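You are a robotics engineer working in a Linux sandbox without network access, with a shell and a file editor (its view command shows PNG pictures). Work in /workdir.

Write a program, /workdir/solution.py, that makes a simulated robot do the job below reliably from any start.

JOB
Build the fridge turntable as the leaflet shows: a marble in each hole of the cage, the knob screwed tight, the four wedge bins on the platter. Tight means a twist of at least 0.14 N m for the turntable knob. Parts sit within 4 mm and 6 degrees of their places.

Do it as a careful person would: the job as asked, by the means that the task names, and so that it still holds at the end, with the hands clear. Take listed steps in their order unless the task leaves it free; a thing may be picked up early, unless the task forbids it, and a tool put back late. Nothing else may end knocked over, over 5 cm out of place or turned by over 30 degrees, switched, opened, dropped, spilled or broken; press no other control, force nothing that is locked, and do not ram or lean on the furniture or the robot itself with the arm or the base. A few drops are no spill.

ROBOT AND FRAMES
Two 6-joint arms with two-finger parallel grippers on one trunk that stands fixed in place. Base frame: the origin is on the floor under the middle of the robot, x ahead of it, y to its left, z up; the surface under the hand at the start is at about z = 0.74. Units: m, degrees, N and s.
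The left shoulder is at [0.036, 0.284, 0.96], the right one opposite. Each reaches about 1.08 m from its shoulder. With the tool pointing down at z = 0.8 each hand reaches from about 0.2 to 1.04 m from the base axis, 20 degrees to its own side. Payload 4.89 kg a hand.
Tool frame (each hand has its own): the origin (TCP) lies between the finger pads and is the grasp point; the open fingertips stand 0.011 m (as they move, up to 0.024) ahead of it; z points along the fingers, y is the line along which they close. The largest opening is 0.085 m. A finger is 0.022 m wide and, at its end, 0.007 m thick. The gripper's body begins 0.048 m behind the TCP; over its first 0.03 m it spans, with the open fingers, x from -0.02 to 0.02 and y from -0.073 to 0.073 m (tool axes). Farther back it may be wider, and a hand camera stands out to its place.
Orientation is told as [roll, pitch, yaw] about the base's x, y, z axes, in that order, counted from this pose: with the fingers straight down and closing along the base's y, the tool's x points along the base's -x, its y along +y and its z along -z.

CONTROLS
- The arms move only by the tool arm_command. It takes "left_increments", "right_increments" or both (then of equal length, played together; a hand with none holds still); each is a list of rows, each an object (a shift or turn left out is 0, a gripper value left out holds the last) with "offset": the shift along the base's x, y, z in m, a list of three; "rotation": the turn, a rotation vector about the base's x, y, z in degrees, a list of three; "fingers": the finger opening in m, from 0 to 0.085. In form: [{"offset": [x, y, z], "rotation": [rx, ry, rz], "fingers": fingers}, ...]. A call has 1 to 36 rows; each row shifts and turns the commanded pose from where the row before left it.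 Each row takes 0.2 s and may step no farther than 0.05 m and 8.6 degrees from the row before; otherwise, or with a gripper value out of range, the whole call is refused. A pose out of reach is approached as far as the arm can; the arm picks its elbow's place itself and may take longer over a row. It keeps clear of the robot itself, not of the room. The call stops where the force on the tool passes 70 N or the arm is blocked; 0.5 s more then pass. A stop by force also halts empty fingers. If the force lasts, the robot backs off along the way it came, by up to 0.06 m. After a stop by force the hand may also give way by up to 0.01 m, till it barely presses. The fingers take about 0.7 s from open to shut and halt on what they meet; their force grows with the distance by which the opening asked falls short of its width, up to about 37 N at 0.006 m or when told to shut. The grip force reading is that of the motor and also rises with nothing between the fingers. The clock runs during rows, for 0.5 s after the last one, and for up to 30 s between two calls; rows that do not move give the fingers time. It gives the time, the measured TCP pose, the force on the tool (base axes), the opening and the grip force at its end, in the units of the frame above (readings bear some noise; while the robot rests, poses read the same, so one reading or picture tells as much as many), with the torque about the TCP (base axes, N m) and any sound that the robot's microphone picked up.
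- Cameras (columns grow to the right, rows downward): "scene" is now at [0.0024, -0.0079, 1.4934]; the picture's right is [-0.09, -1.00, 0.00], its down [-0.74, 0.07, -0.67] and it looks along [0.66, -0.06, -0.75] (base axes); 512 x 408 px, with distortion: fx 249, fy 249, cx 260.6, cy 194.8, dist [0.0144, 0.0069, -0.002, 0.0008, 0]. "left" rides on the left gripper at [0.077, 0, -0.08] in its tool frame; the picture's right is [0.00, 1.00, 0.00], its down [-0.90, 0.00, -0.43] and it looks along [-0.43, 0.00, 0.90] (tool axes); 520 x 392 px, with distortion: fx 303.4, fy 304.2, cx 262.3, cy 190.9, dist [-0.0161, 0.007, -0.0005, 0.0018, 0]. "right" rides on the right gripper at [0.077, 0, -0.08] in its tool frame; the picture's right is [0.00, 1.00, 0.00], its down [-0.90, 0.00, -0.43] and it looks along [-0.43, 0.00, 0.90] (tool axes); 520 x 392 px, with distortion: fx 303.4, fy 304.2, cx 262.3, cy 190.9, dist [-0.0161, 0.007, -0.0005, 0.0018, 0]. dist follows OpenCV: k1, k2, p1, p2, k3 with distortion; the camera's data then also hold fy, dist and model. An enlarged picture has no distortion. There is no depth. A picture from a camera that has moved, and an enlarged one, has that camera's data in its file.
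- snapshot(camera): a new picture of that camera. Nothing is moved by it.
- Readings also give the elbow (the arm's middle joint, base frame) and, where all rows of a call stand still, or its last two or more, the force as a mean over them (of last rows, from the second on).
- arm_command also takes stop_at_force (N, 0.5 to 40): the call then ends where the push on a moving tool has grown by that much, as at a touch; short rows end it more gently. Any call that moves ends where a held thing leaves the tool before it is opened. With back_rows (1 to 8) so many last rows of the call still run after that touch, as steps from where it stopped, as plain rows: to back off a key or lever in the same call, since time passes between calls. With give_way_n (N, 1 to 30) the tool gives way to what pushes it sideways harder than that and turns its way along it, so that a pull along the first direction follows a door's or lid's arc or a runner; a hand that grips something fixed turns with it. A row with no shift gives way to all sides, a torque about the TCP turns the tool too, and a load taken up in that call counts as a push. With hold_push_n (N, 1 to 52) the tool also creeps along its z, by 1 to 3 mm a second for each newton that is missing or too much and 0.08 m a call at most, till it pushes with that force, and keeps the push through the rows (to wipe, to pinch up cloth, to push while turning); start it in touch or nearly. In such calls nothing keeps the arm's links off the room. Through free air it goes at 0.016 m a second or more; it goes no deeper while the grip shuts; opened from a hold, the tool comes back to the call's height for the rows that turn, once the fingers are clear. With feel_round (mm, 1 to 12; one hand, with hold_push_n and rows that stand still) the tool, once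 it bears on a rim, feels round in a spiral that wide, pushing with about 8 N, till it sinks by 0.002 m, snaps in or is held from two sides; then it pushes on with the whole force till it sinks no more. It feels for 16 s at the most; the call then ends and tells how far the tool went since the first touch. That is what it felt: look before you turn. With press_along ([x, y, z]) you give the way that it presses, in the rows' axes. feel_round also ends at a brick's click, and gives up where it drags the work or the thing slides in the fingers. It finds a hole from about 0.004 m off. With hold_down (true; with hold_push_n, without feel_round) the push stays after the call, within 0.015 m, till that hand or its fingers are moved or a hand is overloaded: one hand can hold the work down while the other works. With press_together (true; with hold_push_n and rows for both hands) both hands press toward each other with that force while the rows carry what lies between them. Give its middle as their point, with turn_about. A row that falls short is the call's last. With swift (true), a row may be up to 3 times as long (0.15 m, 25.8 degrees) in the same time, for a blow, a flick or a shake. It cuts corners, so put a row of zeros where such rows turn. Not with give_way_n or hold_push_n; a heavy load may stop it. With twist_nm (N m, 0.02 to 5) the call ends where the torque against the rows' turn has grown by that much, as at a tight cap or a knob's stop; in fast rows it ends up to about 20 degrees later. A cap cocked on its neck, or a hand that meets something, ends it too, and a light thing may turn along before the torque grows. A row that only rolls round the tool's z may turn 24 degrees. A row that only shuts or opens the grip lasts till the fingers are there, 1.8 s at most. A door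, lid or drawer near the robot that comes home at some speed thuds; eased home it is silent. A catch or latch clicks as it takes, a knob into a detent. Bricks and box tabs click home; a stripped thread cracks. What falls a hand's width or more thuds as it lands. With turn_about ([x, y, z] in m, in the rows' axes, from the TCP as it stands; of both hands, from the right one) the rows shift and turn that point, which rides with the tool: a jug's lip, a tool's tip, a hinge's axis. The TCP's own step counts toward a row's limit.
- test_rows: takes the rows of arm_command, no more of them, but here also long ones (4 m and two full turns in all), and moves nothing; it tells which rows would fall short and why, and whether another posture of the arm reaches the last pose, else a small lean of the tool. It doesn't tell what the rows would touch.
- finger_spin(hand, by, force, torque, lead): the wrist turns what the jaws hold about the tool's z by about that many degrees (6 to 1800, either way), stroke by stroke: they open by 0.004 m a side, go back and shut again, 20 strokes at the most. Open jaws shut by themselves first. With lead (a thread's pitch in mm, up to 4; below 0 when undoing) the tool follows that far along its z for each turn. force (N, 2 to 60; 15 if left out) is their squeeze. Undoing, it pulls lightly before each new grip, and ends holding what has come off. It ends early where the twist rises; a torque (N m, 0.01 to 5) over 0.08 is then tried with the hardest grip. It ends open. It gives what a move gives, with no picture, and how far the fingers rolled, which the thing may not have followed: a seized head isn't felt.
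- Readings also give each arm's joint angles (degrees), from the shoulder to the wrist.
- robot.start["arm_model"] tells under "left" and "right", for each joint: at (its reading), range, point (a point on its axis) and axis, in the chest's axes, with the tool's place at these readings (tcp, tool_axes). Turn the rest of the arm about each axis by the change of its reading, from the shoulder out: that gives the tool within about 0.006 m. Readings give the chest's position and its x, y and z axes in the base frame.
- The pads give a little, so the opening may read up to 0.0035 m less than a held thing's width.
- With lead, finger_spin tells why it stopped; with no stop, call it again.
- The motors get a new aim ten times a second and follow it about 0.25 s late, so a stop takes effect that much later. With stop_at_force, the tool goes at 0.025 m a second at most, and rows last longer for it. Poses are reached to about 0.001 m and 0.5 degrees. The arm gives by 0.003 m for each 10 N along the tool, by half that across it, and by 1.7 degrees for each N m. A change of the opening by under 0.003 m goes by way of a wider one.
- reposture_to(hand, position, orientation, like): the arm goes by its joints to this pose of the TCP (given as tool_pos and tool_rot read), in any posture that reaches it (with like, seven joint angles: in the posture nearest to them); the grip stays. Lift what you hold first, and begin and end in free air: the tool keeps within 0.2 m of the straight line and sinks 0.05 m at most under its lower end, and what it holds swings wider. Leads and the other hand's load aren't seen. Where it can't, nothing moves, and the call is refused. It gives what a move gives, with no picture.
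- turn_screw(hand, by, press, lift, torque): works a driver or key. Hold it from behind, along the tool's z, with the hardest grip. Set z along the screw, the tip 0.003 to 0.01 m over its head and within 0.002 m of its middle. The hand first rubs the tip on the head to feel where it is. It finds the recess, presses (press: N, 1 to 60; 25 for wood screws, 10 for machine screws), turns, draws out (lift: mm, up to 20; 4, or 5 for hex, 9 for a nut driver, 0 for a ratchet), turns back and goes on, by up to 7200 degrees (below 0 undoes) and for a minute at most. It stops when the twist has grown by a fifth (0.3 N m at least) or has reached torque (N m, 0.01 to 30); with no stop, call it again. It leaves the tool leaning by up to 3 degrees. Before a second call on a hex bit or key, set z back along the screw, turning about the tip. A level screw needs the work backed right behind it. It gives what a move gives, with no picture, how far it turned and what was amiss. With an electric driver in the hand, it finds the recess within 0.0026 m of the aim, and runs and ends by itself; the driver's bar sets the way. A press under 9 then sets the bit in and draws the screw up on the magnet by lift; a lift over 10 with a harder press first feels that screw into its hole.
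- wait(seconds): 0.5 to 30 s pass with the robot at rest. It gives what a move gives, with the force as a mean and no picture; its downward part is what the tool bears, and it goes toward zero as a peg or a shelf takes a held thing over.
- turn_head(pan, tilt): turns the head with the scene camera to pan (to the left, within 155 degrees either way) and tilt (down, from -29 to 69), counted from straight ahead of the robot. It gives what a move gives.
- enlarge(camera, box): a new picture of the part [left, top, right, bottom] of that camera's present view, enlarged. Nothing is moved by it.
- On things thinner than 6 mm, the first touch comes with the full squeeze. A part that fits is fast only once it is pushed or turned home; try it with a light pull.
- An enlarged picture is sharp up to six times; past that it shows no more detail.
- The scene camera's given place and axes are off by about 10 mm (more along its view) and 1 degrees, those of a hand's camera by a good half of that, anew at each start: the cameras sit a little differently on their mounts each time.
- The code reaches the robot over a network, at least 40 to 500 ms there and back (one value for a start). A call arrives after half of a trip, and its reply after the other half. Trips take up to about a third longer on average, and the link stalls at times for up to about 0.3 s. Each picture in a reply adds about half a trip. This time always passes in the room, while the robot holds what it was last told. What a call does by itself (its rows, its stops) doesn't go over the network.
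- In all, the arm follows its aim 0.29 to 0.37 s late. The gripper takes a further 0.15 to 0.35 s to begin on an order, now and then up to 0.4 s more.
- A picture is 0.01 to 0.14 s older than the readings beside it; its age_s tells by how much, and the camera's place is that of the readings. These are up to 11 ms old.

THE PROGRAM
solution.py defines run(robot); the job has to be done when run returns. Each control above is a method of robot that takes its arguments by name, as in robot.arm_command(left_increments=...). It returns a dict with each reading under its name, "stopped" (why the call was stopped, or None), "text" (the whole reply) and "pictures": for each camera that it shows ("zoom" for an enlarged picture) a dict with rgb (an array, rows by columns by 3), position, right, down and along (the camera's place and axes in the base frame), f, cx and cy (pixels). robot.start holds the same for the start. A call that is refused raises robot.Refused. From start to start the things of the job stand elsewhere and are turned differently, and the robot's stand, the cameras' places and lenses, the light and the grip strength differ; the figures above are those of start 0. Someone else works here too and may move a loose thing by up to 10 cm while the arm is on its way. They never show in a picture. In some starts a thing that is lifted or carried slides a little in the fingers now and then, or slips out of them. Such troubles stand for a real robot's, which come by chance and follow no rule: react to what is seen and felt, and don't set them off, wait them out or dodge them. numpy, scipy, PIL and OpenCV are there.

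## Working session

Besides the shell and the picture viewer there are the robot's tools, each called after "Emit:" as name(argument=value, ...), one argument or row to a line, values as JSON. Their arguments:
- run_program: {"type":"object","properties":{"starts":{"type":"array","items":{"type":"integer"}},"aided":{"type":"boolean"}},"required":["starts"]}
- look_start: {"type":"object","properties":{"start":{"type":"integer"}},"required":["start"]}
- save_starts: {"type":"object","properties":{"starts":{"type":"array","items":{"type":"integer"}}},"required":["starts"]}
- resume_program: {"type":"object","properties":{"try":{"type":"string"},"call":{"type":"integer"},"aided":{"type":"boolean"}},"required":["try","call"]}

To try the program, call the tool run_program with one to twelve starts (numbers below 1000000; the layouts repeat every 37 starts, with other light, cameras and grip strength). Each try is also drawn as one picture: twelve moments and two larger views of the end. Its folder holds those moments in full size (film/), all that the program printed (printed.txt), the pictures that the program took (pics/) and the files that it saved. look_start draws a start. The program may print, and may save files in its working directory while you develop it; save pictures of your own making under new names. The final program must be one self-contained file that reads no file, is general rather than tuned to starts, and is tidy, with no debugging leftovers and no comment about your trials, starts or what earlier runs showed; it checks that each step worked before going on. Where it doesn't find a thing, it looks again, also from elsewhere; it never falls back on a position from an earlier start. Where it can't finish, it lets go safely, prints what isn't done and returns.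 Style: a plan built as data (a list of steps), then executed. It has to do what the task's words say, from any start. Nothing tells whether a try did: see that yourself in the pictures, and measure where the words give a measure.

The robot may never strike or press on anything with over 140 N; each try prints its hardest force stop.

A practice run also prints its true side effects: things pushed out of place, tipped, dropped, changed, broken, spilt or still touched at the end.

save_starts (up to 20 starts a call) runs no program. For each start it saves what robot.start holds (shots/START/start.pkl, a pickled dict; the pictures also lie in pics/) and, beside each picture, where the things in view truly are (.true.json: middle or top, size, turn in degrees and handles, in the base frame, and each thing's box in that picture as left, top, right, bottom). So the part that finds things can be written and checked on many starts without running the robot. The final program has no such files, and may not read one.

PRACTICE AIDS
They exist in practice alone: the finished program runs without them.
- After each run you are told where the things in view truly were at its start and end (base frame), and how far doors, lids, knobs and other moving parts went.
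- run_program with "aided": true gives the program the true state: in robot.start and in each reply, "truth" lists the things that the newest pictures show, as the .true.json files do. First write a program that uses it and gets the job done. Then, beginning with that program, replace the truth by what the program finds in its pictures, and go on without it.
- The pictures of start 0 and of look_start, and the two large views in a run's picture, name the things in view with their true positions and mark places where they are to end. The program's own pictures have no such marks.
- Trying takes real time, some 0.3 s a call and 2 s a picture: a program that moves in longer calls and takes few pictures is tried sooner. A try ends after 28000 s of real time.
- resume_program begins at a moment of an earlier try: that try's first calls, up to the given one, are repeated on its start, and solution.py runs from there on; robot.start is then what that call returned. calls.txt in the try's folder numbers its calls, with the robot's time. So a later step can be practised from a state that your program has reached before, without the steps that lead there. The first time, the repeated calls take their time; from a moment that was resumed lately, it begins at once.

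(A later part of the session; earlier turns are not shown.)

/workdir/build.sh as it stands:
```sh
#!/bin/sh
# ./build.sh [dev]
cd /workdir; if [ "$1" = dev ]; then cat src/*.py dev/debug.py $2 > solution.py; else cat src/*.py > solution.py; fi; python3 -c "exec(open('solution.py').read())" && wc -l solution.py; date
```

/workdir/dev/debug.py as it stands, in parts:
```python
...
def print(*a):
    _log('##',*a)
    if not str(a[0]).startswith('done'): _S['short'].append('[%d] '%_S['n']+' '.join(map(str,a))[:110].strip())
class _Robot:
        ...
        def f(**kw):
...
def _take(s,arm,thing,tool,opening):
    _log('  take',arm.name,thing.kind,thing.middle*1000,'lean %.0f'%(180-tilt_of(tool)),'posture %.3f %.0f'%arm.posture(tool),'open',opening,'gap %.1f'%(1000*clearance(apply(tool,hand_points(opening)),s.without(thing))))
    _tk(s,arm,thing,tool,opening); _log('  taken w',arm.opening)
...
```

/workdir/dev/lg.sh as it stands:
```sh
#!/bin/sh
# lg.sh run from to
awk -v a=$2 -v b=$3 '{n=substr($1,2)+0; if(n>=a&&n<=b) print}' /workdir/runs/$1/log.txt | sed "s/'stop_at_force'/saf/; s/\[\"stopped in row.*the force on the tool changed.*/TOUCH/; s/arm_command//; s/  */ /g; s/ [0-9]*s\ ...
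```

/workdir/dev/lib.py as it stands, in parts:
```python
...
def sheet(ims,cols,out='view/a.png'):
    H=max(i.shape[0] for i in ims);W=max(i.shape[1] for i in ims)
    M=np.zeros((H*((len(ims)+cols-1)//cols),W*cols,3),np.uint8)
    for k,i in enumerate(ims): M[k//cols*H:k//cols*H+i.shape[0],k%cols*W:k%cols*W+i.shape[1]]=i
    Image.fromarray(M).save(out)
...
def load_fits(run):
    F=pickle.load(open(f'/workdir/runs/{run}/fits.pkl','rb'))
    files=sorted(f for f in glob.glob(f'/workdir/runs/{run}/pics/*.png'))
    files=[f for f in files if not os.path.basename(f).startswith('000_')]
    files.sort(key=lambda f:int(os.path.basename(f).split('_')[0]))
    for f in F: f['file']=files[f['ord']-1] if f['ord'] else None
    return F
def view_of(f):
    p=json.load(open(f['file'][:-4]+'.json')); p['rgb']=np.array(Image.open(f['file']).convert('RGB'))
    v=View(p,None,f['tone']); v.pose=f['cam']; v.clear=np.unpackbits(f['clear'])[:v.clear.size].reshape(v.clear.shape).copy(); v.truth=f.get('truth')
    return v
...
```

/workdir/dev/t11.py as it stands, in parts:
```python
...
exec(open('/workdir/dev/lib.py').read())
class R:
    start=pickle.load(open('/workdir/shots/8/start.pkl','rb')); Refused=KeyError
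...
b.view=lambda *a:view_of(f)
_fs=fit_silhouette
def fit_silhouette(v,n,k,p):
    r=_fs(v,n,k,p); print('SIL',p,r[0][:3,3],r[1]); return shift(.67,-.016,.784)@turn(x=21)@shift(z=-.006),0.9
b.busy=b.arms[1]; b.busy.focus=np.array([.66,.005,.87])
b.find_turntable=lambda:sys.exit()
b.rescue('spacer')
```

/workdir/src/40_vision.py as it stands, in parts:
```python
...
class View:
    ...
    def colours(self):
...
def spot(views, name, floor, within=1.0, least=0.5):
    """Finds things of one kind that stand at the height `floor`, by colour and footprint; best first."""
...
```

Emit:
run_program(
  starts=[74,75,76,77,78,79,80,81,82,83,84,85],
  aided=true,
)

```text
start 74: the program ran to its end; ended at 74 s after 47 calls; force stops 0; side effects: none; picture: runs/016_start74/film.png
truly, at the start (base frame, m): turntable base middle [0.727, -0.074, 0.792], turned -90.0 degrees; marble cage middle [0.676, -0.291, 0.749], turned -95.0 degrees; marble middle [1.023, 0.205, 0.75], turned -157.0 degrees; marble middle [0.976, -0.042, 0.75], turned 139.0 degrees; marble middle [0.804, -0.262, 0.75], turned 46.0 degrees; marble middle [0.558, -0.118, 0.75], turned 40.0 degrees; marble middle [0.815, -0.215, 0.75], turned -147.0 degrees; marble middle [0.876, -0.268, 0.75], turned -19.0 degrees; marble middle [0.818, -0.33, 0.75], turned -11.0 degrees; marble middle [0.873, -0.055, 0.759], turned -13.0 degrees; turntable platter middle [0.692, 0.177, 0.765], turned 108.0 degrees; spacer middle [0.929, -0.276, 0.746], turned -154.0 degrees; wedge bin middle [0.475, -0.395, 0.767], turned 114.0 degrees; wedge bin middle [0.825, -0.471, 0.767], turned -159.0 degrees; wedge bin middle [0.979, 0.096, 0.767], turned -95.0 degrees; wedge bin middle [0.935,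 0.286, 0.767], turned -87.0 degrees
truly, at the end (base frame, m): turntable base middle [0.727, -0.074, 0.792], turned -90.0 degrees; marble cage middle [0.676, -0.291, 0.749], turned -95.0 degrees; marble middle [1.023, 0.205, 0.75], turned -157.0 degrees; marble middle [0.976, -0.042, 0.75], turned 139.0 degrees; marble middle [0.804, -0.262, 0.75], turned 46.0 degrees; marble middle [0.558, -0.118, 0.75], turned 40.0 degrees; marble middle [0.815, -0.215, 0.75], turned -147.0 degrees; marble middle [0.876, -0.268, 0.75], turned -19.0 degrees; marble middle [0.818, -0.33, 0.75], turned -11.0 degrees; marble middle [0.873, -0.055, 0.759], turned -13.0 degrees; turntable platter middle [0.692, 0.177, 0.765], turned 108.0 degrees; spacer middle [0.929, -0.276, 0.746], turned -154.0 degrees; wedge bin middle [0.475, -0.395, 0.767], turned 114.0 degrees; wedge bin middle [0.825, -0.471, 0.767], turned -159.0 degrees; wedge bin middle [0.979, 0.096, 0.767], turned -95.0 degrees; wedge bin middle [0.935, 0.286, 0.767], turned -87.0 degrees
                                                ~~~~~~~~~~~~~~~~~~~^~~~~~~~~~~~~~~~~~
TypeError: not all arguments converted during string formatting
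 | pics 26 cpu 17

start 75: the program ran to its end; ended at 73 s after 47 calls; force stops 0; side effects: none; picture: runs/016_start75/film.png
truly, at the start (base frame, m): turntable base middle [0.703, -0.021, 0.792], turned -100.0 degrees; marble cage middle [0.651, -0.261, 0.749], turned 107.0 degrees; marble middle [0.891, 0.082, 0.75], turned -165.0 degrees; marble middle [0.872, 0.128, 0.75], turned 49.0 degrees; marble middle [0.909, -0.265, 0.75], turned 87.0 degrees; marble middle [0.918, -0.348, 0.75], turned 113.0 degrees; marble middle [0.908, -0.17, 0.75], turned 69.0 degrees; marble middle [0.979, -0.059, 0.75], turned -56.0 degrees; marble middle [0.808, -0.355, 0.75], turned -149.0 degrees; marble middle [0.876, -0.343, 0.75], turned 118.0 degrees; turntable platter middle [0.617, 0.252, 0.765], turned 26.0 degrees; spacer middle [0.8, -0.237, 0.746], turned 142.0 degrees; wedge bin middle [0.697, -0.464, 0.767], turned -94.0 degrees; wedge bin middle [0.956, -0.449, 0.767], turned -36.0 degrees; wedge bin middle [0.852, 0.216, 0.767], turned -85.0 degrees; wedge bin middle [0.992, 0.215, 0.767], turned -75.0 degrees
truly, at the end (base frame, m): turntable base middle [0.703, -0.021, 0.792], turned -100.0 degrees; marble cage middle [0.651, -0.261, 0.749], turned 107.0 degrees; marble middle [0.891, 0.082, 0.75], turned -165.0 degrees; marble middle [0.872, 0.128, 0.75], turned 49.0 degrees; marble middle [0.909, -0.265, 0.75], turned 87.0 degrees; marble middle [0.918, -0.348, 0.75], turned 113.0 degrees; marble middle [0.908, -0.17, 0.75], turned 69.0 degrees; marble middle [0.979, -0.059, 0.75], turned -56.0 degrees; marble middle [0.808, -0.355, 0.75], turned -149.0 degrees; marble middle [0.876, -0.343, 0.75], turned 118.0 degrees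; turntable platter middle [0.617, 0.252, 0.765], turned 26.0 degrees; spacer middle [0.8, -0.237, 0.746], turned 142.0 degrees; wedge bin middle [0.697, -0.464, 0.767], turned -94.0 degrees; wedge bin middle [0.956, -0.449, 0.767], turned -36.0 degrees; wedge bin middle [0.852, 0.216, 0.767], turned -85.0 degrees; wedge bin middle [0.992, 0.215, 0.767], turned -75.0 degrees
                                                ~~~~~~~~~~~~~~~~~~~^~~~~~~~~~~~~~~~~~
TypeError: not all arguments converted during string formatting
 | pics 26 cpu 16

start 76: the program ran to its end; ended at 76 s after 47 calls; force stops 0; side effects: none; picture: runs/016_start76/film.png
truly, at the start (base frame, m): turntable base middle [0.735, -0.1, 0.792], turned -90.0 degrees; marble cage middle [0.62, -0.315, 0.749], turned 2.0 degrees; marble middle [0.825, -0.284, 0.75], turned 107.0 degrees; marble middle [0.737, -0.269, 0.75], turned -9.0 degrees; marble middle [0.574, -0.174, 0.75], turned 175.0 degrees; marble middle [0.883, -0.222, 0.75], turned 113.0 degrees; marble middle [0.904, 0.224, 0.75], turned 147.0 degrees; marble middle [0.927, -0.283, 0.75], turned 157.0 degrees; marble middle [0.97, -0.174, 0.75], turned 58.0 degrees; turntable platter middle [0.703, 0.148, 0.765], turned 15.0 degrees; spacer middle [0.976, -0.342, 0.746], turned -149.0 degrees; wedge bin middle [0.66, -0.536, 0.767], turned 109.0 degrees; wedge bin middle [0.906, -0.509, 0.767], turned 172.0 degrees; wedge bin middle [0.925, 0.078, 0.767], turned -90.0 degrees; wedge bin middle [0.838, 0.362, 0.767], turned -168.0 degrees; turntable knob middle [0.75, -0.383, 0.755], turned -86.0 degrees
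truly, at the end (base frame, m): turntable base middle [0.735, -0.1, 0.792], turned -90.0 degrees; marble cage middle [0.62, -0.315, 0.749], turned 2.0 degrees; marble middle [0.825, -0.284, 0.75], turned 107.0 degrees; marble middle [0.737, -0.269, 0.75], turned -9.0 degrees; marble middle [0.574, -0.174, 0.75], turned 175.0 degrees; marble middle [0.883, -0.222, 0.75], turned 113.0 degrees; marble middle [0.904, 0.224, 0.75], turned 147.0 degrees; marble middle [0.927, -0.283, 0.75], turned 157.0 degrees; marble middle [0.97, -0.174, 0.75], turned 58.0 degrees; turntable platter middle [0.703, 0.148, 0.765], turned 15.0 degrees; wedge bin middle [0.66, -0.536, 0.767], turned 109.0 degrees; wedge bin middle [0.906, -0.509, 0.767], turned 172.0 degrees; wedge bin middle [0.925, 0.078, 0.767], turned -90.0 degrees; wedge bin middle [0.838, 0.362, 0.767], turned -168.0 degrees; turntable knob middle [0.75, -0.383, 0.755], turned -86.0 degrees; marble board middle [0.897, -0.1, 0.744], turned -90.0 degrees
                                                ~~~~~~~~~~~~~~~~~~~^~~~~~~~~~~~~~~~~~
TypeError: not all arguments converted during string formatting
 | pics 26 cpu 17

start 77: the program ran to its end; ended at 85 s after 50 calls; force stops 0; side effects: none; picture: runs/016_start77/film.png
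truly, at the start (base frame, m): turntable base middle [0.545, -0.063, 0.792], turned 155.0 degrees; marble cage middle [0.654, -0.308, 0.749], turned -82.0 degrees; marble middle [0.823, -0.232, 0.75], turned 41.0 degrees; marble middle [0.832, -0.282, 0.75], turned -153.0 degrees; marble middle [0.768, -0.317, 0.75], turned -142.0 degrees; marble middle [0.819, 0.051, 0.75], turned 133.0 degrees; marble middle [0.922, -0.217, 0.75], turned -96.0 degrees; marble middle [0.926, -0.175, 0.75], turned -137.0 degrees; marble middle [0.733, -0.13, 0.75], turned -172.0 degrees; marble middle [0.845, -0.352, 0.75], turned -48.0 degrees; turntable platter middle [0.623, 0.224, 0.765], turned 102.0 degrees; spacer middle [0.911, -0.272, 0.746], turned -86.0 degrees; wedge bin middle [0.635, -0.476, 0.767], turned -116.0 degrees; wedge bin middle [0.82, -0.52, 0.767], turned 12.0 degrees; wedge bin middle [0.954, 0.076, 0.767], turned 20.0 degrees; wedge bin middle [0.911, 0.29, 0.767], turned -164.0 degrees
truly, at the end (base frame, m): turntable base middle [0.545, -0.063, 0.792], turned 155.0 degrees; marble cage middle [0.654, -0.308, 0.749], turned -82.0 degrees; marble middle [0.823, -0.232, 0.75], turned 41.0 degrees; marble middle [0.832, -0.282, 0.75], turned -153.0 degrees; marble middle [0.768, -0.317, 0.75], turned -142.0 degrees; marble middle [0.819, 0.051, 0.75], turned 133.0 degrees; marble middle [0.922, -0.217, 0.75], turned -96.0 degrees; marble middle [0.926, -0.175, 0.75], turned -137.0 degrees; marble middle [0.733, -0.13, 0.75], turned -172.0 degrees; marble middle [0.845, -0.352, 0.75], turned -48.0 degrees; turntable platter middle [0.623, 0.224, 0.765], turned 102.0 degrees; spacer middle [0.911, -0.272, 0.746], turned -86.0 degrees; wedge bin middle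 [0.635, -0.476, 0.767], turned -116.0 degrees; wedge bin middle [0.82, -0.52, 0.767], turned 12.0 degrees; wedge bin middle [0.954, 0.076, 0.767], turned 20.0 degrees; wedge bin middle [0.911, 0.29, 0.767], turned -164.0 degrees
                                                ~~~~~~~~~~~~~~~~~~~^~~~~~~~~~~~~~~~~~
TypeError: not all arguments converted during string formatting
 | pics 27 cpu 19

start 78: the program ran to its end; ended at 86 s after 47 calls; force stops 0; side effects: none; picture: runs/016_start78/film.png
truly, at the start (base frame, m): turntable base middle [0.645, 0.032, 0.792], turned -93.0 degrees; marble cage middle [0.614, -0.163, 0.749], turned -94.0 degrees; marble middle [0.802, -0.055, 0.75], turned 89.0 degrees; marble middle [0.776, 0.266, 0.75], turned -180.0 degrees; marble middle [0.5, -0.062, 0.75], turned -80.0 degrees; marble middle [0.826, 0.166, 0.75], turned 134.0 degrees; marble middle [0.841, -0.106, 0.75], turned -93.0 degrees; marble middle [0.81, -0.226, 0.75], turned 159.0 degrees; marble middle [0.522, 0.102, 0.75], turned -155.0 degrees; marble middle [0.803, -0.106, 0.75], turned -99.0 degrees; turntable platter middle [0.505, 0.35, 0.765], turned 77.0 degrees; spacer middle [0.876, 0.012, 0.746], turned 103.0 degrees; wedge bin middle [0.629, -0.369, 0.767], turned 0.0 degrees; wedge bin middle [0.867, -0.327, 0.767], turned 84.0 degrees; wedge bin middle [0.903, 0.28, 0.767], turned -129.0 degrees; wedge bin middle [0.937, 0.446, 0.767], turned 30.0 degrees
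truly, at the end (base frame, m): turntable base middle [0.645, 0.032, 0.792], turned -93.0 degrees; marble cage middle [0.614, -0.163, 0.749], turned -94.0 degrees; marble middle [0.802, -0.055, 0.75], turned 89.0 degrees; marble middle [0.776, 0.266, 0.75], turned -180.0 degrees; marble middle [0.5, -0.062, 0.75], turned -80.0 degrees; marble middle [0.826, 0.166, 0.75], turned 134.0 degrees; marble middle [0.841, -0.106, 0.75], turned -93.0 degrees; marble middle [0.81, -0.226, 0.75], turned 159.0 degrees; marble middle [0.803, -0.106, 0.75], turned -99.0 degrees; turntable platter middle [0.505, 0.35, 0.765], turned 77.0 degrees; spacer middle [0.876, 0.012, 0.746], turned 103.0 degrees; wedge bin middle [0.629, -0.369, 0.767], turned 0.0 degrees; wedge bin middle [0.867, -0.327, 0.767], turned 84.0 degrees; wedge bin middle [0.903, 0.28, 0.767], turned -129.0 degrees; wedge bin middle [0.937, 0.446, 0.767], turned 30.0 degrees; turntable knob middle [0.461, -0.232, 0.755], turned -92.0 degrees
                                                ~~~~~~~~~~~~~~~~~~~^~~~~~~~~~~~~~~~~~
TypeError: not all arguments converted during string formatting
 | pics 26 cpu 16

start 79: the program ran to its end; ended at 101 s after 47 calls; force stops 0; side effects: none; picture: runs/016_start79/film.png
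truly, at the start (base frame, m): turntable base middle [0.585, 0.1, 0.792], turned -90.0 degrees; marble cage middle [0.546, -0.102, 0.749], turned -105.0 degrees; marble middle [0.825, 0.112, 0.75], turned 103.0 degrees; marble middle [0.698, -0.008, 0.75], turned -99.0 degrees; marble middle [0.768, -0.091, 0.75], turned 9.0 degrees; marble middle [0.83, 0.238, 0.75], turned -177.0 degrees; marble middle [0.831, 0.043, 0.75], turned 70.0 degrees; marble middle [0.746, -0.131, 0.75], turned 105.0 degrees; marble middle [0.775, -0.018, 0.75], turned -27.0 degrees; marble middle [0.789, 0.165, 0.759], turned 91.0 degrees; turntable platter middle [0.518, 0.41, 0.765], turned -133.0 degrees; spacer middle [0.755, -0.33, 0.746], turned -96.0 degrees; wedge bin middle [0.408, -0.28, 0.767], turned 76.0 degrees; wedge bin middle [0.733, -0.229, 0.767], turned -157.0 degrees; wedge bin middle [0.791, 0.332, 0.767], turned -118.0 degrees; wedge bin middle [0.792, 0.574, 0.767], turned 2.0 degrees
truly, at the end (base frame, m): turntable base middle [0.585, 0.1, 0.792], turned -90.0 degrees; marble cage middle [0.546, -0.102, 0.749], turned -105.0 degrees; marble middle [0.825, 0.112, 0.75], turned 103.0 degrees; marble middle [0.698, -0.008, 0.75], turned -99.0 degrees; marble middle [0.768, -0.091, 0.75], turned 9.0 degrees; marble middle [0.83, 0.238, 0.75], turned -177.0 degrees; marble middle [0.831, 0.043, 0.75], turned 70.0 degrees; marble middle [0.746, -0.131, 0.75], turned 105.0 degrees; marble middle [0.775, -0.018, 0.75], turned -27.0 degrees; marble middle [0.789, 0.165, 0.759], turned 91.0 degrees; turntable platter middle [0.518, 0.41, 0.765], turned -133.0 degrees; spacer middle [0.755, -0.33, 0.746], turned -96.0 degrees; wedge bin middle [0.408, -0.28,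 0.767], turned 76.0 degrees; wedge bin middle [0.733, -0.229, 0.767], turned -157.0 degrees; wedge bin middle [0.791, 0.332, 0.767], turned -118.0 degrees; wedge bin middle [0.792, 0.574, 0.767], turned 2.0 degrees
                                                ~~~~~~~~~~~~~~~~~~~^~~~~~~~~~~~~~~~~~
TypeError: not all arguments converted during string formatting
 | pics 26 cpu 17

start 80: the program ran to its end; ended at 78 s after 47 calls; force stops 0; side effects: none; picture: runs/016_start80/film.png
truly, at the start (base frame, m): turntable base middle [0.556, -0.002, 0.792], turned -83.0 degrees; marble cage middle [0.616, -0.191, 0.749], turned -91.0 degrees; marble middle [0.86, 0.095, 0.75], turned 73.0 degrees; marble middle [0.774, -0.106, 0.75], turned -179.0 degrees; marble middle [0.726, 0.084, 0.759], turned -121.0 degrees; marble middle [0.688, 0.026, 0.75], turned 22.0 degrees; marble middle [0.789, -0.014, 0.759], turned -166.0 degrees; marble middle [0.731, -0.079, 0.75], turned -140.0 degrees; marble middle [0.819, -0.108, 0.75], turned -115.0 degrees; marble middle [0.832, -0.211, 0.75], turned 23.0 degrees; turntable platter middle [0.547, 0.267, 0.765], turned -163.0 degrees; spacer middle [0.78, -0.159, 0.746], turned 77.0 degrees; wedge bin middle [0.48, -0.367, 0.767], turned -59.0 degrees; wedge bin middle [0.666, -0.346, 0.767], turned -103.0 degrees; wedge bin middle [0.833, 0.226, 0.767], turned 157.0 degrees; wedge bin middle [0.779, 0.379, 0.767], turned -112.0 degrees
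truly, at the end (base frame, m): turntable base middle [0.556, -0.002, 0.792], turned -83.0 degrees; marble cage middle [0.616, -0.191, 0.749], turned -91.0 degrees; marble middle [0.86, 0.095, 0.75], turned 73.0 degrees; marble middle [0.774, -0.106, 0.75], turned -179.0 degrees; marble middle [0.726, 0.084, 0.759], turned -121.0 degrees; marble middle [0.688, 0.026, 0.75], turned 22.0 degrees; marble middle [0.789, -0.014, 0.759], turned -166.0 degrees; marble middle [0.731, -0.079, 0.75], turned -140.0 degrees; marble middle [0.819, -0.108, 0.75], turned -115.0 degrees; marble middle [0.832, -0.211, 0.75], turned 23.0 degrees; turntable platter middle [0.547, 0.267, 0.765], turned -163.0 degrees; spacer middle [0.78, -0.159, 0.746], turned 77.0 degrees; wedge bin middle [0.48, -0.367, 0.767], turned -59.0 degrees; wedge bin middle [0.666, -0.346, 0.767], turned -103.0 degrees; wedge bin middle [0.833, 0.226, 0.767], turned 157.0 degrees; wedge bin middle [0.779, 0.379, 0.767], turned -112.0 degrees
                                                ~~~~~~~~~~~~~~~~~~~^~~~~~~~~~~~~~~~~~
TypeError: not all arguments converted during string formatting
 | pics 26 cpu 16

start 81: the program ran to its end; ended at 97 s after 47 calls; force stops 0; side effects: none; picture: runs/016_start81/film.png
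truly, at the start (base frame, m): turntable base middle [0.613, 0.01, 0.792], turned 5.0 degrees; marble cage middle [0.697, -0.291, 0.749], turned -173.0 degrees; marble middle [0.904, 0.057, 0.75], turned -2.0 degrees; marble middle [0.722, 0.011, 0.75], turned -86.0 degrees; marble middle [0.928, -0.356, 0.75], turned 155.0 degrees; marble middle [0.95, -0.005, 0.75], turned 29.0 degrees; marble middle [0.812, -0.185, 0.75], turned -142.0 degrees; marble middle [0.926, -0.265, 0.75], turned -74.0 degrees; marble middle [0.831, -0.245, 0.75], turned -19.0 degrees; marble middle [0.859, -0.35, 0.75], turned 61.0 degrees; turntable platter middle [0.574, 0.277, 0.765], turned -27.0 degrees; spacer middle [0.726, -0.149, 0.746], turned -174.0 degrees; wedge bin middle [0.556, -0.502, 0.767], turned 33.0 degrees; wedge bin middle [0.738, -0.481, 0.767], turned -152.0 degrees; wedge bin middle [0.88, 0.172, 0.767], turned -127.0 degrees; wedge bin middle [0.902, 0.414, 0.767], turned 17.0 degrees
truly, at the end (base frame, m): turntable base middle [0.613, 0.01, 0.792], turned 5.0 degrees; marble cage middle [0.697, -0.291, 0.749], turned -173.0 degrees; marble middle [0.904, 0.057, 0.75], turned -2.0 degrees; marble middle [0.722, 0.011, 0.75], turned -86.0 degrees; marble middle [0.928, -0.356, 0.75], turned 155.0 degrees; marble middle [0.95, -0.005, 0.75], turned 29.0 degrees; marble middle [0.812, -0.185, 0.75], turned -142.0 degrees; marble middle [0.926, -0.265, 0.75], turned -74.0 degrees; marble middle [0.831, -0.245, 0.75], turned -19.0 degrees; marble middle [0.859, -0.35, 0.75], turned 61.0 degrees; turntable platter middle [0.574, 0.277, 0.765], turned -27.0 degrees; spacer middle [0.726, -0.149, 0.746], turned -174.0 degrees; wedge bin middle [0.556, -0.502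, 0.767], turned 33.0 degrees; wedge bin middle [0.738, -0.481, 0.767], turned -152.0 degrees; wedge bin middle [0.88, 0.172, 0.767], turned -127.0 degrees; wedge bin middle [0.902, 0.414, 0.767], turned 17.0 degrees
                                                ~~~~~~~~~~~~~~~~~~~^~~~~~~~~~~~~~~~~~
TypeError: not all arguments converted during string formatting
 | pics 26 cpu 19

start 82: the program ran to its end; ended at 75 s after 47 calls; force stops 0; side effects: none; picture: runs/016_start82/film.png
truly, at the start (base frame, m): turntable base middle [0.65, 0.011, 0.792], turned -89.0 degrees; marble cage middle [0.596, -0.223, 0.749], turned -76.0 degrees; marble middle [0.87, -0.289, 0.75], turned -77.0 degrees; marble middle [0.526, -0.039, 0.75], turned 84.0 degrees; marble middle [0.77, -0.187, 0.75], turned -88.0 degrees; marble middle [0.878, 0.143, 0.75], turned -140.0 degrees; marble middle [0.858, -0.011, 0.75], turned 11.0 degrees; marble middle [0.866, -0.236, 0.75], turned 71.0 degrees; marble middle [0.707, -0.105, 0.75], turned -172.0 degrees; marble middle [0.794, -0.192, 0.75], turned -52.0 degrees; turntable platter middle [0.575, 0.264, 0.765], turned 89.0 degrees; spacer middle [0.872, -0.134, 0.746], turned -90.0 degrees; wedge bin middle [0.508, -0.412, 0.767], turned 136.0 degrees; wedge bin middle [0.703, -0.417, 0.767], turned 80.0 degrees; wedge bin middle [0.775, 0.239, 0.767], turned -120.0 degrees; wedge bin middle [0.967, 0.364, 0.767], turned 59.0 degrees
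truly, at the end (base frame, m): turntable base middle [0.65, 0.011, 0.792], turned -89.0 degrees; marble cage middle [0.596, -0.223, 0.749], turned -76.0 degrees; marble middle [0.87, -0.289, 0.75], turned -77.0 degrees; marble middle [0.526, -0.039, 0.75], turned 84.0 degrees; marble middle [0.77, -0.187, 0.75], turned -88.0 degrees; marble middle [0.878, 0.143, 0.75], turned -140.0 degrees; marble middle [0.858, -0.011, 0.75], turned 11.0 degrees; marble middle [0.866, -0.236, 0.75], turned 71.0 degrees; marble middle [0.707, -0.105, 0.75], turned -172.0 degrees; marble middle [0.794, -0.192, 0.75], turned -52.0 degrees; turntable platter middle [0.575, 0.264, 0.765], turned 89.0 degrees; spacer middle [0.872, -0.134, 0.746], turned -90.0 degrees; wedge bin middle [0.508, -0.412, 0.767], turned 136.0 degrees; wedge bin middle [0.703, -0.417, 0.767], turned 80.0 degrees; wedge bin middle [0.775, 0.239, 0.767], turned -120.0 degrees; wedge bin middle [0.967, 0.364, 0.767], turned 59.0 degrees
                                                ~~~~~~~~~~~~~~~~~~~^~~~~~~~~~~~~~~~~~
TypeError: not all arguments converted during string formatting
 | pics 26 cpu 16

start 83: the program ran to its end; ended at 92 s after 65 calls; force stops 0; side effects: none; picture: runs/016_start83/film.png
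truly, at the start (base frame, m): turntable base middle [0.636, -0.016, 0.792], turned -93.0 degrees; marble cage middle [0.615, -0.268, 0.749], turned -76.0 degrees; marble middle [0.757, 0.062, 0.75], turned -145.0 degrees; marble middle [0.921, 0.091, 0.75], turned -92.0 degrees; marble middle [0.811, -0.258, 0.75], turned -152.0 degrees; marble middle [0.827, -0.178, 0.75], turned -180.0 degrees; marble middle [0.801, -0.057, 0.759], turned -95.0 degrees; marble middle [0.71, -0.14, 0.75], turned 128.0 degrees; marble middle [0.818, -0.218, 0.75], turned 77.0 degrees; marble middle [0.592, -0.139, 0.75], turned 10.0 degrees; turntable platter middle [0.605, 0.327, 0.765], turned 149.0 degrees; spacer middle [0.764, -0.182, 0.746], turned -105.0 degrees; wedge bin middle [0.433, -0.43, 0.767], turned 177.0 degrees; wedge bin middle [0.769, -0.445, 0.767], turned -9.0 degrees; wedge bin middle [0.931, 0.188, 0.767], turned 28.0 degrees; wedge bin middle [1.012, 0.334, 0.767], turned -12.0 degrees
truly, at the end (base frame, m): turntable base middle [0.636, -0.016, 0.792], turned -93.0 degrees; marble cage middle [0.615, -0.268, 0.749], turned -76.0 degrees; marble middle [0.757, 0.062, 0.75], turned -145.0 degrees; marble middle [0.921, 0.091, 0.75], turned -92.0 degrees; marble middle [0.811, -0.258, 0.75], turned -152.0 degrees; marble middle [0.827, -0.178, 0.75], turned -180.0 degrees; marble middle [0.71, -0.14, 0.75], turned 128.0 degrees; marble middle [0.818, -0.218, 0.75], turned 77.0 degrees; marble middle [0.592, -0.139, 0.75], turned 10.0 degrees; turntable platter middle [0.605, 0.327, 0.765], turned 149.0 degrees; spacer middle [0.764, -0.182, 0.746], turned -105.0 degrees; wedge bin middle [0.433, -0.43, 0.767], turned 177.0 degrees; wedge bin middle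 [0.769, -0.445, 0.767], turned -9.0 degrees; wedge bin middle [0.931, 0.188, 0.767], turned 28.0 degrees; wedge bin middle [1.012, 0.334, 0.767], turned -12.0 degrees; turntable knob middle [0.749, -0.257, 0.755], turned -86.0 degrees
[12] setback: the cage is no longer where it was seen |                                                 ~~~~~~~~~~~~~~~~~~~^~~~~~~~~~~~~~~~~~
TypeError: not all arguments converted during string formatting
 | pics 41 cpu 24

start 84: the program ran to its end; ended at 85 s after 47 calls; force stops 0; side effects: none; picture: runs/016_start84/film.png
truly, at the start (base frame, m): turntable base middle [0.64, 0.015, 0.792], turned -90.0 degrees; marble cage middle [0.666, -0.174, 0.749], turned -80.0 degrees; marble middle [0.518, 0.127, 0.75], turned 25.0 degrees; marble middle [0.795, -0.182, 0.75], turned 146.0 degrees; marble middle [0.772, 0.077, 0.759], turned -104.0 degrees; marble middle [0.565, 0.141, 0.75], turned 162.0 degrees; marble middle [0.872, 0.026, 0.75], turned 2.0 degrees; marble middle [0.806, 0.176, 0.75], turned -69.0 degrees; marble middle [0.79, -0.105, 0.75], turned 142.0 degrees; turntable platter middle [0.569, 0.328, 0.765], turned 42.0 degrees; spacer middle [0.411, -0.14, 0.746], turned 55.0 degrees; wedge bin middle [0.596, -0.396, 0.767], turned -97.0 degrees; wedge bin middle [0.803, -0.365, 0.767], turned -80.0 degrees; wedge bin middle [0.904, 0.21, 0.767], turned -85.0 degrees; wedge bin middle [0.823, 0.41, 0.767], turned 179.0 degrees; turntable knob middle [0.867, -0.192, 0.755], turned 108.0 degrees
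truly, at the end (base frame, m): turntable base middle [0.64, 0.015, 0.792], turned -90.0 degrees; marble cage middle [0.666, -0.174, 0.749], turned -80.0 degrees; marble middle [0.518, 0.127, 0.75], turned 25.0 degrees; marble middle [0.874, -0.024, 0.75], turned -146.0 degrees; marble middle [0.795, -0.182, 0.75], turned 146.0 degrees; marble middle [0.772, 0.077, 0.759], turned -104.0 degrees; marble middle [0.565, 0.141, 0.75], turned 162.0 degrees; marble middle [0.872, 0.026, 0.75], turned 2.0 degrees; marble middle [0.806, 0.176, 0.75], turned -69.0 degrees; marble middle [0.79, -0.105, 0.75], turned 142.0 degrees; turntable platter middle [0.569, 0.328, 0.765], turned 42.0 degrees; spacer middle [0.411, -0.14, 0.746], turned 55.0 degrees; wedge bin middle [0.596, -0.396, 0.767], turned -97.0 degrees; wedge bin middle [0.803, -0.365, 0.767], turned -80.0 degrees; wedge bin middle [0.904, 0.21, 0.767], turned -85.0 degrees; wedge bin middle [0.823, 0.41, 0.767], turned 179.0 degrees
                                                ~~~~~~~~~~~~~~~~~~~^~~~~~~~~~~~~~~~~~
TypeError: not all arguments converted during string formatting
 | pics 26 cpu 18

start 85: the program ran to its end; ended at 73 s after 47 calls; force stops 0; side effects: none; picture: runs/016_start85/film.png
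truly, at the start (base frame, m): turntable base middle [0.635, -0.05, 0.792], turned -90.0 degrees; marble cage middle [0.561, -0.247, 0.749], turned 8.0 degrees; marble middle [0.859, 0.013, 0.75], turned 86.0 degrees; marble middle [0.873, -0.137, 0.75], turned -180.0 degrees; marble middle [0.776, -0.147, 0.759], turned 1.0 degrees; marble middle [0.774, -0.278, 0.75], turned -163.0 degrees; marble middle [0.511, -0.048, 0.75], turned 122.0 degrees; marble middle [0.73, -0.257, 0.75], turned 105.0 degrees; marble middle [0.934, 0.091, 0.75], turned 122.0 degrees; marble middle [0.814, -0.005, 0.759], turned 148.0 degrees; turntable platter middle [0.616, 0.209, 0.765], turned -18.0 degrees; spacer middle [0.859, -0.239, 0.746], turned -141.0 degrees; wedge bin middle [0.422, -0.424, 0.767], turned -37.0 degrees; wedge bin middle [0.61, -0.418, 0.767], turned 50.0 degrees; wedge bin middle [0.826, 0.151, 0.767], turned -90.0 degrees; wedge bin middle [0.88, 0.303, 0.767], turned 85.0 degrees
truly, at the end (base frame, m): turntable base middle [0.635, -0.05, 0.792], turned -90.0 degrees; marble cage middle [0.561, -0.247, 0.749], turned 8.0 degrees; marble middle [0.859, 0.013, 0.75], turned 86.0 degrees; marble middle [0.873, -0.137, 0.75], turned -180.0 degrees; marble middle [0.776, -0.147, 0.759], turned 1.0 degrees; marble middle [0.774, -0.278, 0.75], turned -163.0 degrees; marble middle [0.511, -0.048, 0.75], turned 122.0 degrees; marble middle [0.73, -0.257, 0.75], turned 105.0 degrees; marble middle [0.934, 0.091, 0.75], turned 122.0 degrees; marble middle [0.814, -0.005, 0.759], turned 148.0 degrees; turntable platter middle [0.616, 0.209, 0.765], turned -18.0 degrees; spacer middle [0.859, -0.239, 0.746], turned -141.0 degrees; wedge bin middle [0.422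, -0.424, 0.767], turned -37.0 degrees; wedge bin middle [0.61, -0.418, 0.767], turned 50.0 degrees; wedge bin middle [0.826, 0.151, 0.767], turned -90.0 degrees; wedge bin middle [0.88, 0.303, 0.767], turned 85.0 degrees
                                                ~~~~~~~~~~~~~~~~~~~^~~~~~~~~~~~~~~~~~
TypeError: not all arguments converted during string formatting
 | pics 26 cpu 18
```

```bash
cd /workdir && sed -i "s/'posture %.3f %.0f'%arm.posture(tool)/'posture %.3f %.0f %.2f'%arm.posture(tool)/" dev/debug.py && ./build.sh dev dev/inject.py && sed "s#^class R:#exec(open('/workdir/dev/debug.py').read()); print=_bi.print\nclass R:#; s#^_fs=fit_silhouette#_fs2=fit_silhouette#; s#r=_fs(v,n,k,p)#r=_fs2(v,n,k,p)#; s#lambda:sys.exit()#lambda:sys.exit('\\\\n'.join(_S['lines']))#" dev/t11.py > dev/t12.py && python3 dev/t12.py 2>&1 | tail -6 | cut -c1-200; dev/lg.sh 016_start83 0 36 200
```

```text
1832 solution.py
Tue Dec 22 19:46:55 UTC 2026
left 9 {} [ 599.  -178.3  801.4] [  0. -12. -60.]
[0 0s]   things pic None lea(1020,-66) boa(792,0) bin(704,-420) bin(964,364) bin(510,-414) kno(736,-192) bin(776,238)
[0 0s]   patches spacer pic None [[677.0, -21.0], [544.0, 9.0]]
[0 0s]   SIL#1 spacer q 0.91 at [673.2 -17.9 771.6] tilt 69.6 yaw -152.7 ERR [  3.2  -1.9 -12.4] truetilt 21 yaw -94.0
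[0 0s]   take left spacer [670. -16. 784.] lean 12 posture 0.653 -31 1.04 open 0.044 gap -9.8
[0 0s]   taken w 0.028
[9] things pic 2 lea(1034,-166) boa(816,-52) bas(660,-6) cag(634,-260) pla(628,338) bin(1034,346) bin(952,198) bin(786,-436) bin(454,-422) kno(764,-246) spa(784,-172) mar(730,-132) mar(838,-208) mar(6
[12] things pic 8 lea(1034,-166) boa(816,-52) bas(660,-6) pla(628,338) bin(1034,346) bin(952,198) bin(786,-436) bin(454,-422) spa(784,-172) mar(730,-132) mar(778,72) mar(942,100) kno(744,-254) mar(818
[12] ## setback: the cage is no longer where it was seen
[20] things pic 10 lea(1034,-166) boa(816,-52) bas(660,-6) cag(634,-260) pla(626,338) bin(1034,346) bin(952,198) bin(786,-436) bin(454,-422) kno(764,-246) spa(784,-172) mar(730,-132) mar(838,-208) mar
[27] things pic 17 lea(1034,-166) boa(816,-52) bas(660,-6) cag(634,-260) pla(628,338) bin(1034,346) bin(952,198) bin(786,-436) bin(454,-422) kno(764,-246) spa(784,-172) mar(730,-132) mar(838,-208) mar
[30] things pic 23 lea(1034,-166) boa(816,-52) bas(660,-6) pla(628,338) bin(1034,346) bin(952,198) bin(786,-436) bin(454,-422) spa(784,-172) mar(730,-132) mar(942,100) mar(778,72) cag(610,-266) kno(74
[31] fit#5 inspect/measure cage q 1.00 at [ 608.9 -266.3 754.5] moved [-1.1 -0.3 5.5] tilt 0.0 yaw 14.6 col 0.80 ERR [-6.1 1.7 5.5] tt 0 yawerr 0.6
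[34] fit#6 ready/calibrate cage q 0.98 at [ 606.2 -266.2 751.2] moved [ 2.2 -0.2 -3.3] tilt 0.0 yaw 14.6 col 0.88 ERR [-8.8 1.8 2.2] tt 0 yawerr 0.6
[34] fit#7 ready/calibrate cage q 0.98 at [ 606.7 -266.2 750.6] moved [ 0.5 0. -0.6] tilt 0.6 yaw 14.5 col 0.87 ERR [-8.3 1.8 1.6] tt 0 yawerr 0.5
 File "solution.py", line 1798, in run
 try: _run(_Robot(robot))
 ~~~~^^^^^^^^^^^^^^^
 File "solution.py", line 1712, in run
 if not carry_out(builder, step):
 ~~~~~~~~~^^^^^^^^^^^^^^^
 File "solution.py", line 1812, in carry_out
 _flag['step']=step.title; return _co(b,step)
 ~~~^^^^^^^^
 File "solution.py", line 1697, in carry_out
 attempt(builder, step.do, *step.arguments)
 ~~~~~~~^^^^^^^^^^^^^^^^^^^^^^^^^^^^^^^^^^^
 File "solution.py", line 1685, in attempt
 return action(builder, *arguments)
 File "solution.py", line 1496, in slide_on_post
 arm = self.fetch(name, self.post_places(name))
 File "solution.py", line 1436, in fetch
 self.take(arm, thing, *grip)
 ~~~~~~~~~^^^^^^^^^^^^^^^^^^^
 File "solution.py", line 1783, in _take
 _log(' take',arm.name,thing.kind,thing.middle*1000,'lean %.0f'%(180-tilt_of(tool)),'posture %.3f %.0f'%arm.posture(tool),'open',opening,'gap %.1f'%(1000*clearance(apply(tool,hand_points(opening)),s.w
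 ~~~~~~~~~~~~~~~~~~~^~~~~~~~~~~~~~~~~~
TypeError: not all arguments converted during string formatting
```

```bash
cd /workdir && cat > /tmp/t.py <<'E'
exec(open('/workdir/dev/lib.py').read())
def score(v,name,z):
    for l in np.arange(1,0.1,-0.04):
        if spot([v],name,z,least=l): return round(l,2)
ims=[]
for s in range(74,86):
    F=load_fits('016_start%d'%s); f=[f for f in F if f['name'] is None][1]; v=view_of(f)
    print(s,f['ord'],[score(v,'cage',z) for z in(.73,.74,.75)])
    if s==83: ims=[v.rgb.astype(np.uint8),np.dstack([v.colours['orange']*255,v.clear*90,v.clear*90]).astype(np.uint8)]
sheet(ims,2)
E
python3 /tmp/t.py | sed 's/np.float64//g'
```

```text
74 8 [(0.84), (0.88), (0.6)]
75 8 [(0.64), (0.88), (0.8)]
76 8 [(0.68), (0.88), (0.76)]
77 8 [(0.6), (0.88), (0.8)]
78 8 [(0.84), (0.88), (0.64)]
79 8 [(0.88), (0.8), (0.52)]
80 8 [(0.76), (0.88), (0.68)]
81 8 [(0.88), (0.8), (0.52)]
82 8 [(0.8), (0.88), (0.68)]
83 8 [(0.48), (0.44), (0.36)]
84 8 [(0.4), (0.76), (0.88)]
85 8 [(0.72), (0.92), (0.72)]
```

View /workdir/view/a.png

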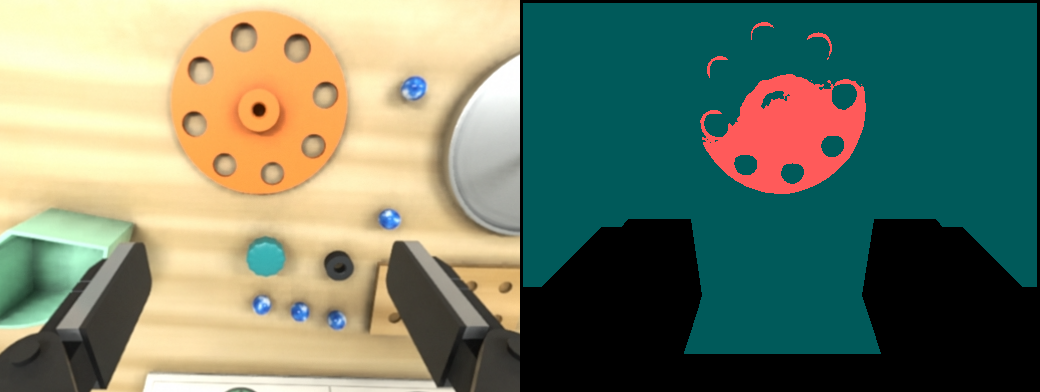

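```bash
cd /workdir && cat > /tmp/t.py <<'E'
exec(open('/workdir/dev/lib.py').read())
F=load_fits('016_start83'); f=[f for f in F if f['name'] is None][1]; v=view_of(f); print(v.table_tone, np.exp(v.table_tone[2]))
for n,(x,y) in dict(cage_top=(270,25),cage_l=(215,50),cage_mid=(250,150),table_bright=(60,115),table=(330,215),table2=(440,20),bin_side=(70,225),bin_in=(40,280),board=(500,300),knob=(265,257),plat=(500,120),plat2=(505,200),spacer=(331,262),marble=(262,309)).items():
    print(n,v.rgb[y-2:y+3,x-2:x+3].mean((0,1)).round(),(v.tone-v.table_tone)[y-2:y+3,x-2:x+3].mean((0,1)))
E
python3 /tmp/t.py; ls shots | tr '\n' ' '; head -c 700 shots/8/pics/000_right.true.json 2>/dev/null || ls shots/8 shots/8/pics; cat dev/tones.py | head -30
```

```text
[ 0.12 -0.27  5.32] 204.70685
cage_top [255. 189. 107.] [ 0.17 -0.27 -0.06]
cage_l [255. 193. 113.] [ 0.15 -0.23 -0.05]
cage_mid [255. 169.  79.] [ 0.28 -0.43 -0.15]
table_bright [255. 255. 208.] [-0.12  0.07  0.19]
table [244. 212. 156.] [ 0.02 -0.02  0.04]
table2 [255. 249. 201.] [-0.09  0.06  0.17]
bin_side [185. 225. 180.] [-0.3   0.06 -0.  ]
bin_in [59. 94. 72.] [-0.54  0.04 -0.91]
board [243. 202. 138.] [ 0.06 -0.09 -0.01]
knob [ 59. 178. 179.] [-1.13  0.27 -0.33]
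plat [221. 224. 221.] [-0.13  0.26  0.12]
plat2 [170. 172. 166.] [-0.12  0.24 -0.14]
spacer [67. 68. 68.] [-0.13  0.26 -1.01]
marble [ 86. 146. 228.] [-0.61  0.71 -0.24]
0 1 10 11 2 3 4 5 6 7 8 9 {"time_s": 0.0, "things": [{"name": "turntable base", "centre": [0.65, 0.011, 0.792], "size": [0.171, 0.171, 0.103], "yaw": -89.0, "tilt": 0, "foot_top_z": [0.74, 0.843], "box": [454, 91, 532, 213]}, {"name": "marble cage", "centre": [0.596, -0.223, 0.749], "size": [0.151, 0.151, 0.018], "yaw": -76.0, "tilt": 0, "foot_top_z": [0.74, 0.758], "box": [291, 49, 413, 171]}, {"name": "marble", "centre": [0.87, -0.289, 0.75], "size": [0.02, 0.02, 0.02], "yaw": -77.0, "tilt": 0, "foot_top_z": [0.74, 0.76], "box": [285, 276, 297, 289]}, {"name": "marble", "centre": [0.526, -0.039, 0.75], "size": [0.02, 0.02, 0.02], "yaw": 84.0, "tilt": 0, "foot_top_z": [0.74, 0.76], "box": [508, 46, 531, 64]}, {"nameimport sys; exec(open('/workdir/dev/lib.py').read())
import collections
S=collections.defaultdict(list)
for run in sys.argv[1:]:
    for k,f in enumerate(load_fits(run)):
        n=f['name']
        if n not in ('spacer','base','platter','knob','bin','cage') or f['q']<0.7 or f['who'][-1] not in('measure','sits','is_seated'): continue
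        v=view_of(f); T=v.tone-v.table_tone
        P={'spacer':arc(0.0105,0.012),'base':arc(0.05,0.01),'platter':arc(0.07,0.004),'knob':arc(0.01,0.03),'bin':arc(0.07,0.003,20,25,65),'cage':arc(0.035,0.007)}[n]
        P=apply(f['pose'],P); P=P[v.sees(P)]
        if len(P)<5: continue
        t=np.median(v.sample(T,v.project(P)[None])[0],axis=0)
        S[n,'/'.join(f['who'])].append(np.r_[t,t[1]-t[0],v.colour_share(Thing(n,f['pose']))])
for k in sorted(S): a=np.array(S[k]); print(k,len(a),'min',a.min(0),'med',np.median(a,0),'max',a.max(0))
```

Emit:
save_starts(
  starts=[74,75,76,77,78,79,80,81,82,83,84,85,111,112,113,114,115,116,117,118],
)

```text
shots/74: start.pkl, pics/000_scene.true.json, pics/000_right.true.json, pics/000_left.true.json
shots/75: start.pkl, pics/000_scene.true.json, pics/000_right.true.json, pics/000_left.true.json
shots/76: start.pkl, pics/000_scene.true.json, pics/000_right.true.json, pics/000_left.true.json
shots/77: start.pkl, pics/000_scene.true.json, pics/000_right.true.json, pics/000_left.true.json
shots/78: start.pkl, pics/000_scene.true.json, pics/000_right.true.json, pics/000_left.true.json
shots/79: start.pkl, pics/000_scene.true.json, pics/000_right.true.json, pics/000_left.true.json
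shots/80: start.pkl, pics/000_scene.true.json, pics/000_right.true.json, pics/000_left.true.json
shots/81: start.pkl, pics/000_scene.true.json, pics/000_right.true.json, pics/000_left.true.json
shots/82: start.pkl, pics/000_scene.true.json, pics/000_right.true.json, pics/000_left.true.json
shots/83: start.pkl, pics/000_scene.true.json, pics/000_right.true.json, pics/000_left.true.json
shots/84: start.pkl, pics/000_scene.true.json, pics/000_right.true.json, pics/000_left.true.json
shots/85: start.pkl, pics/000_scene.true.json, pics/000_right.true.json, pics/000_left.true.json
shots/111: start.pkl, pics/000_scene.true.json, pics/000_right.true.json, pics/000_left.true.json
shots/112: start.pkl, pics/000_scene.true.json, pics/000_right.true.json, pics/000_left.true.json
shots/113: start.pkl, pics/000_scene.true.json, pics/000_right.true.json, pics/000_left.true.json
shots/114: start.pkl, pics/000_scene.true.json, pics/000_right.true.json, pics/000_left.true.json
shots/115: start.pkl, pics/000_scene.true.json, pics/000_right.true.json, pics/000_left.true.json
shots/116: start.pkl, pics/000_scene.true.json, pics/000_right.true.json, pics/000_left.true.json
shots/117: start.pkl, pics/000_scene.true.json, pics/000_right.true.json, pics/000_left.true.json
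shots/118: start.pkl, pics/000_scene.true.json, pics/000_right.true.json, pics/000_left.true.json
```

Emit:
save_starts(
  starts=[119,120,121,122,148,149,150,151,152,153,154,155,156,157,158,159,185,186,187,188],
)

```text
shots/119: start.pkl, pics/000_scene.true.json, pics/000_right.true.json, pics/000_left.true.json
shots/120: start.pkl, pics/000_scene.true.json, pics/000_right.true.json, pics/000_left.true.json
shots/121: start.pkl, pics/000_scene.true.json, pics/000_right.true.json, pics/000_left.true.json
shots/122: start.pkl, pics/000_scene.true.json, pics/000_right.true.json, pics/000_left.true.json
shots/148: start.pkl, pics/000_scene.true.json, pics/000_right.true.json, pics/000_left.true.json
shots/149: start.pkl, pics/000_scene.true.json, pics/000_right.true.json, pics/000_left.true.json
shots/150: start.pkl, pics/000_scene.true.json, pics/000_right.true.json, pics/000_left.true.json
shots/151: start.pkl, pics/000_scene.true.json, pics/000_right.true.json, pics/000_left.true.json
shots/152: start.pkl, pics/000_scene.true.json, pics/000_right.true.json, pics/000_left.true.json
shots/153: start.pkl, pics/000_scene.true.json, pics/000_right.true.json, pics/000_left.true.json
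shots/154: start.pkl, pics/000_scene.true.json, pics/000_right.true.json, pics/000_left.true.json
shots/155: start.pkl, pics/000_scene.true.json, pics/000_right.true.json, pics/000_left.true.json
shots/156: start.pkl, pics/000_scene.true.json, pics/000_right.true.json, pics/000_left.true.json
shots/157: start.pkl, pics/000_scene.true.json, pics/000_right.true.json, pics/000_left.true.json
shots/158: start.pkl, pics/000_scene.true.json, pics/000_right.true.json, pics/000_left.true.json
shots/159: start.pkl, pics/000_scene.true.json, pics/000_right.true.json, pics/000_left.true.json
shots/185: start.pkl, pics/000_scene.true.json, pics/000_right.true.json, pics/000_left.true.json
shots/186: start.pkl, pics/000_scene.true.json, pics/000_right.true.json, pics/000_left.true.json
shots/187: start.pkl, pics/000_scene.true.json, pics/000_right.true.json, pics/000_left.true.json
shots/188: start.pkl, pics/000_scene.true.json, pics/000_right.true.json, pics/000_left.true.json
```

Emit:
save_starts(
  starts=[189,190,191,192,193,194,195,196,222,223,224,225,226,227,228,229,230,231,232,233],
)

```text
shots/189: start.pkl, pics/000_scene.true.json, pics/000_right.true.json, pics/000_left.true.json
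shots/190: start.pkl, pics/000_scene.true.json, pics/000_right.true.json, pics/000_left.true.json
shots/191: start.pkl, pics/000_scene.true.json, pics/000_right.true.json, pics/000_left.true.json
shots/192: start.pkl, pics/000_scene.true.json, pics/000_right.true.json, pics/000_left.true.json
shots/193: start.pkl, pics/000_scene.true.json, pics/000_right.true.json, pics/000_left.true.json
shots/194: start.pkl, pics/000_scene.true.json, pics/000_right.true.json, pics/000_left.true.json
shots/195: start.pkl, pics/000_scene.true.json, pics/000_right.true.json, pics/000_left.true.json
shots/196: start.pkl, pics/000_scene.true.json, pics/000_right.true.json, pics/000_left.true.json
shots/222: start.pkl, pics/000_scene.true.json, pics/000_right.true.json, pics/000_left.true.json
shots/223: start.pkl, pics/000_scene.true.json, pics/000_right.true.json, pics/000_left.true.json
shots/224: start.pkl, pics/000_scene.true.json, pics/000_right.true.json, pics/000_left.true.json
shots/225: start.pkl, pics/000_scene.true.json, pics/000_right.true.json, pics/000_left.true.json
shots/226: start.pkl, pics/000_scene.true.json, pics/000_right.true.json, pics/000_left.true.json
shots/227: start.pkl, pics/000_scene.true.json, pics/000_right.true.json, pics/000_left.true.json
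shots/228: start.pkl, pics/000_scene.true.json, pics/000_right.true.json, pics/000_left.true.json
shots/229: start.pkl, pics/000_scene.true.json, pics/000_right.true.json, pics/000_left.true.json
shots/230: start.pkl, pics/000_scene.true.json, pics/000_right.true.json, pics/000_left.true.json
shots/231: start.pkl, pics/000_scene.true.json, pics/000_right.true.json, pics/000_left.true.json
shots/232: start.pkl, pics/000_scene.true.json, pics/000_right.true.json, pics/000_left.true.json
shots/233: start.pkl, pics/000_scene.true.json, pics/000_right.true.json, pics/000_left.true.json
```

Emit:
save_starts(
  starts=[259,260,261,262,263,264,265,266,267,268,269,270,296,297,298,299,300,301,302,303],
)

```text
shots/259: start.pkl, pics/000_scene.true.json, pics/000_right.true.json, pics/000_left.true.json
shots/260: start.pkl, pics/000_scene.true.json, pics/000_right.true.json, pics/000_left.true.json
shots/261: start.pkl, pics/000_scene.true.json, pics/000_right.true.json, pics/000_left.true.json
shots/262: start.pkl, pics/000_scene.true.json, pics/000_right.true.json, pics/000_left.true.json
shots/263: start.pkl, pics/000_scene.true.json, pics/000_right.true.json, pics/000_left.true.json
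shots/264: start.pkl, pics/000_scene.true.json, pics/000_right.true.json, pics/000_left.true.json
shots/265: start.pkl, pics/000_scene.true.json, pics/000_right.true.json, pics/000_left.true.json
shots/266: start.pkl, pics/000_scene.true.json, pics/000_right.true.json, pics/000_left.true.json
shots/267: start.pkl, pics/000_scene.true.json, pics/000_right.true.json, pics/000_left.true.json
shots/268: start.pkl, pics/000_scene.true.json, pics/000_right.true.json, pics/000_left.true.json
shots/269: start.pkl, pics/000_scene.true.json, pics/000_right.true.json, pics/000_left.true.json
shots/270: start.pkl, pics/000_scene.true.json, pics/000_right.true.json, pics/000_left.true.json
shots/296: start.pkl, pics/000_scene.true.json, pics/000_right.true.json, pics/000_left.true.json
shots/297: start.pkl, pics/000_scene.true.json, pics/000_right.true.json, pics/000_left.true.json
shots/298: start.pkl, pics/000_scene.true.json, pics/000_right.true.json, pics/000_left.true.json
shots/299: start.pkl, pics/000_scene.true.json, pics/000_right.true.json, pics/000_left.true.json
shots/300: start.pkl, pics/000_scene.true.json, pics/000_right.true.json, pics/000_left.true.json
shots/301: start.pkl, pics/000_scene.true.json, pics/000_right.true.json, pics/000_left.true.json
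shots/302: start.pkl, pics/000_scene.true.json, pics/000_right.true.json, pics/000_left.true.json
shots/303: start.pkl, pics/000_scene.true.json, pics/000_right.true.json, pics/000_left.true.json
```

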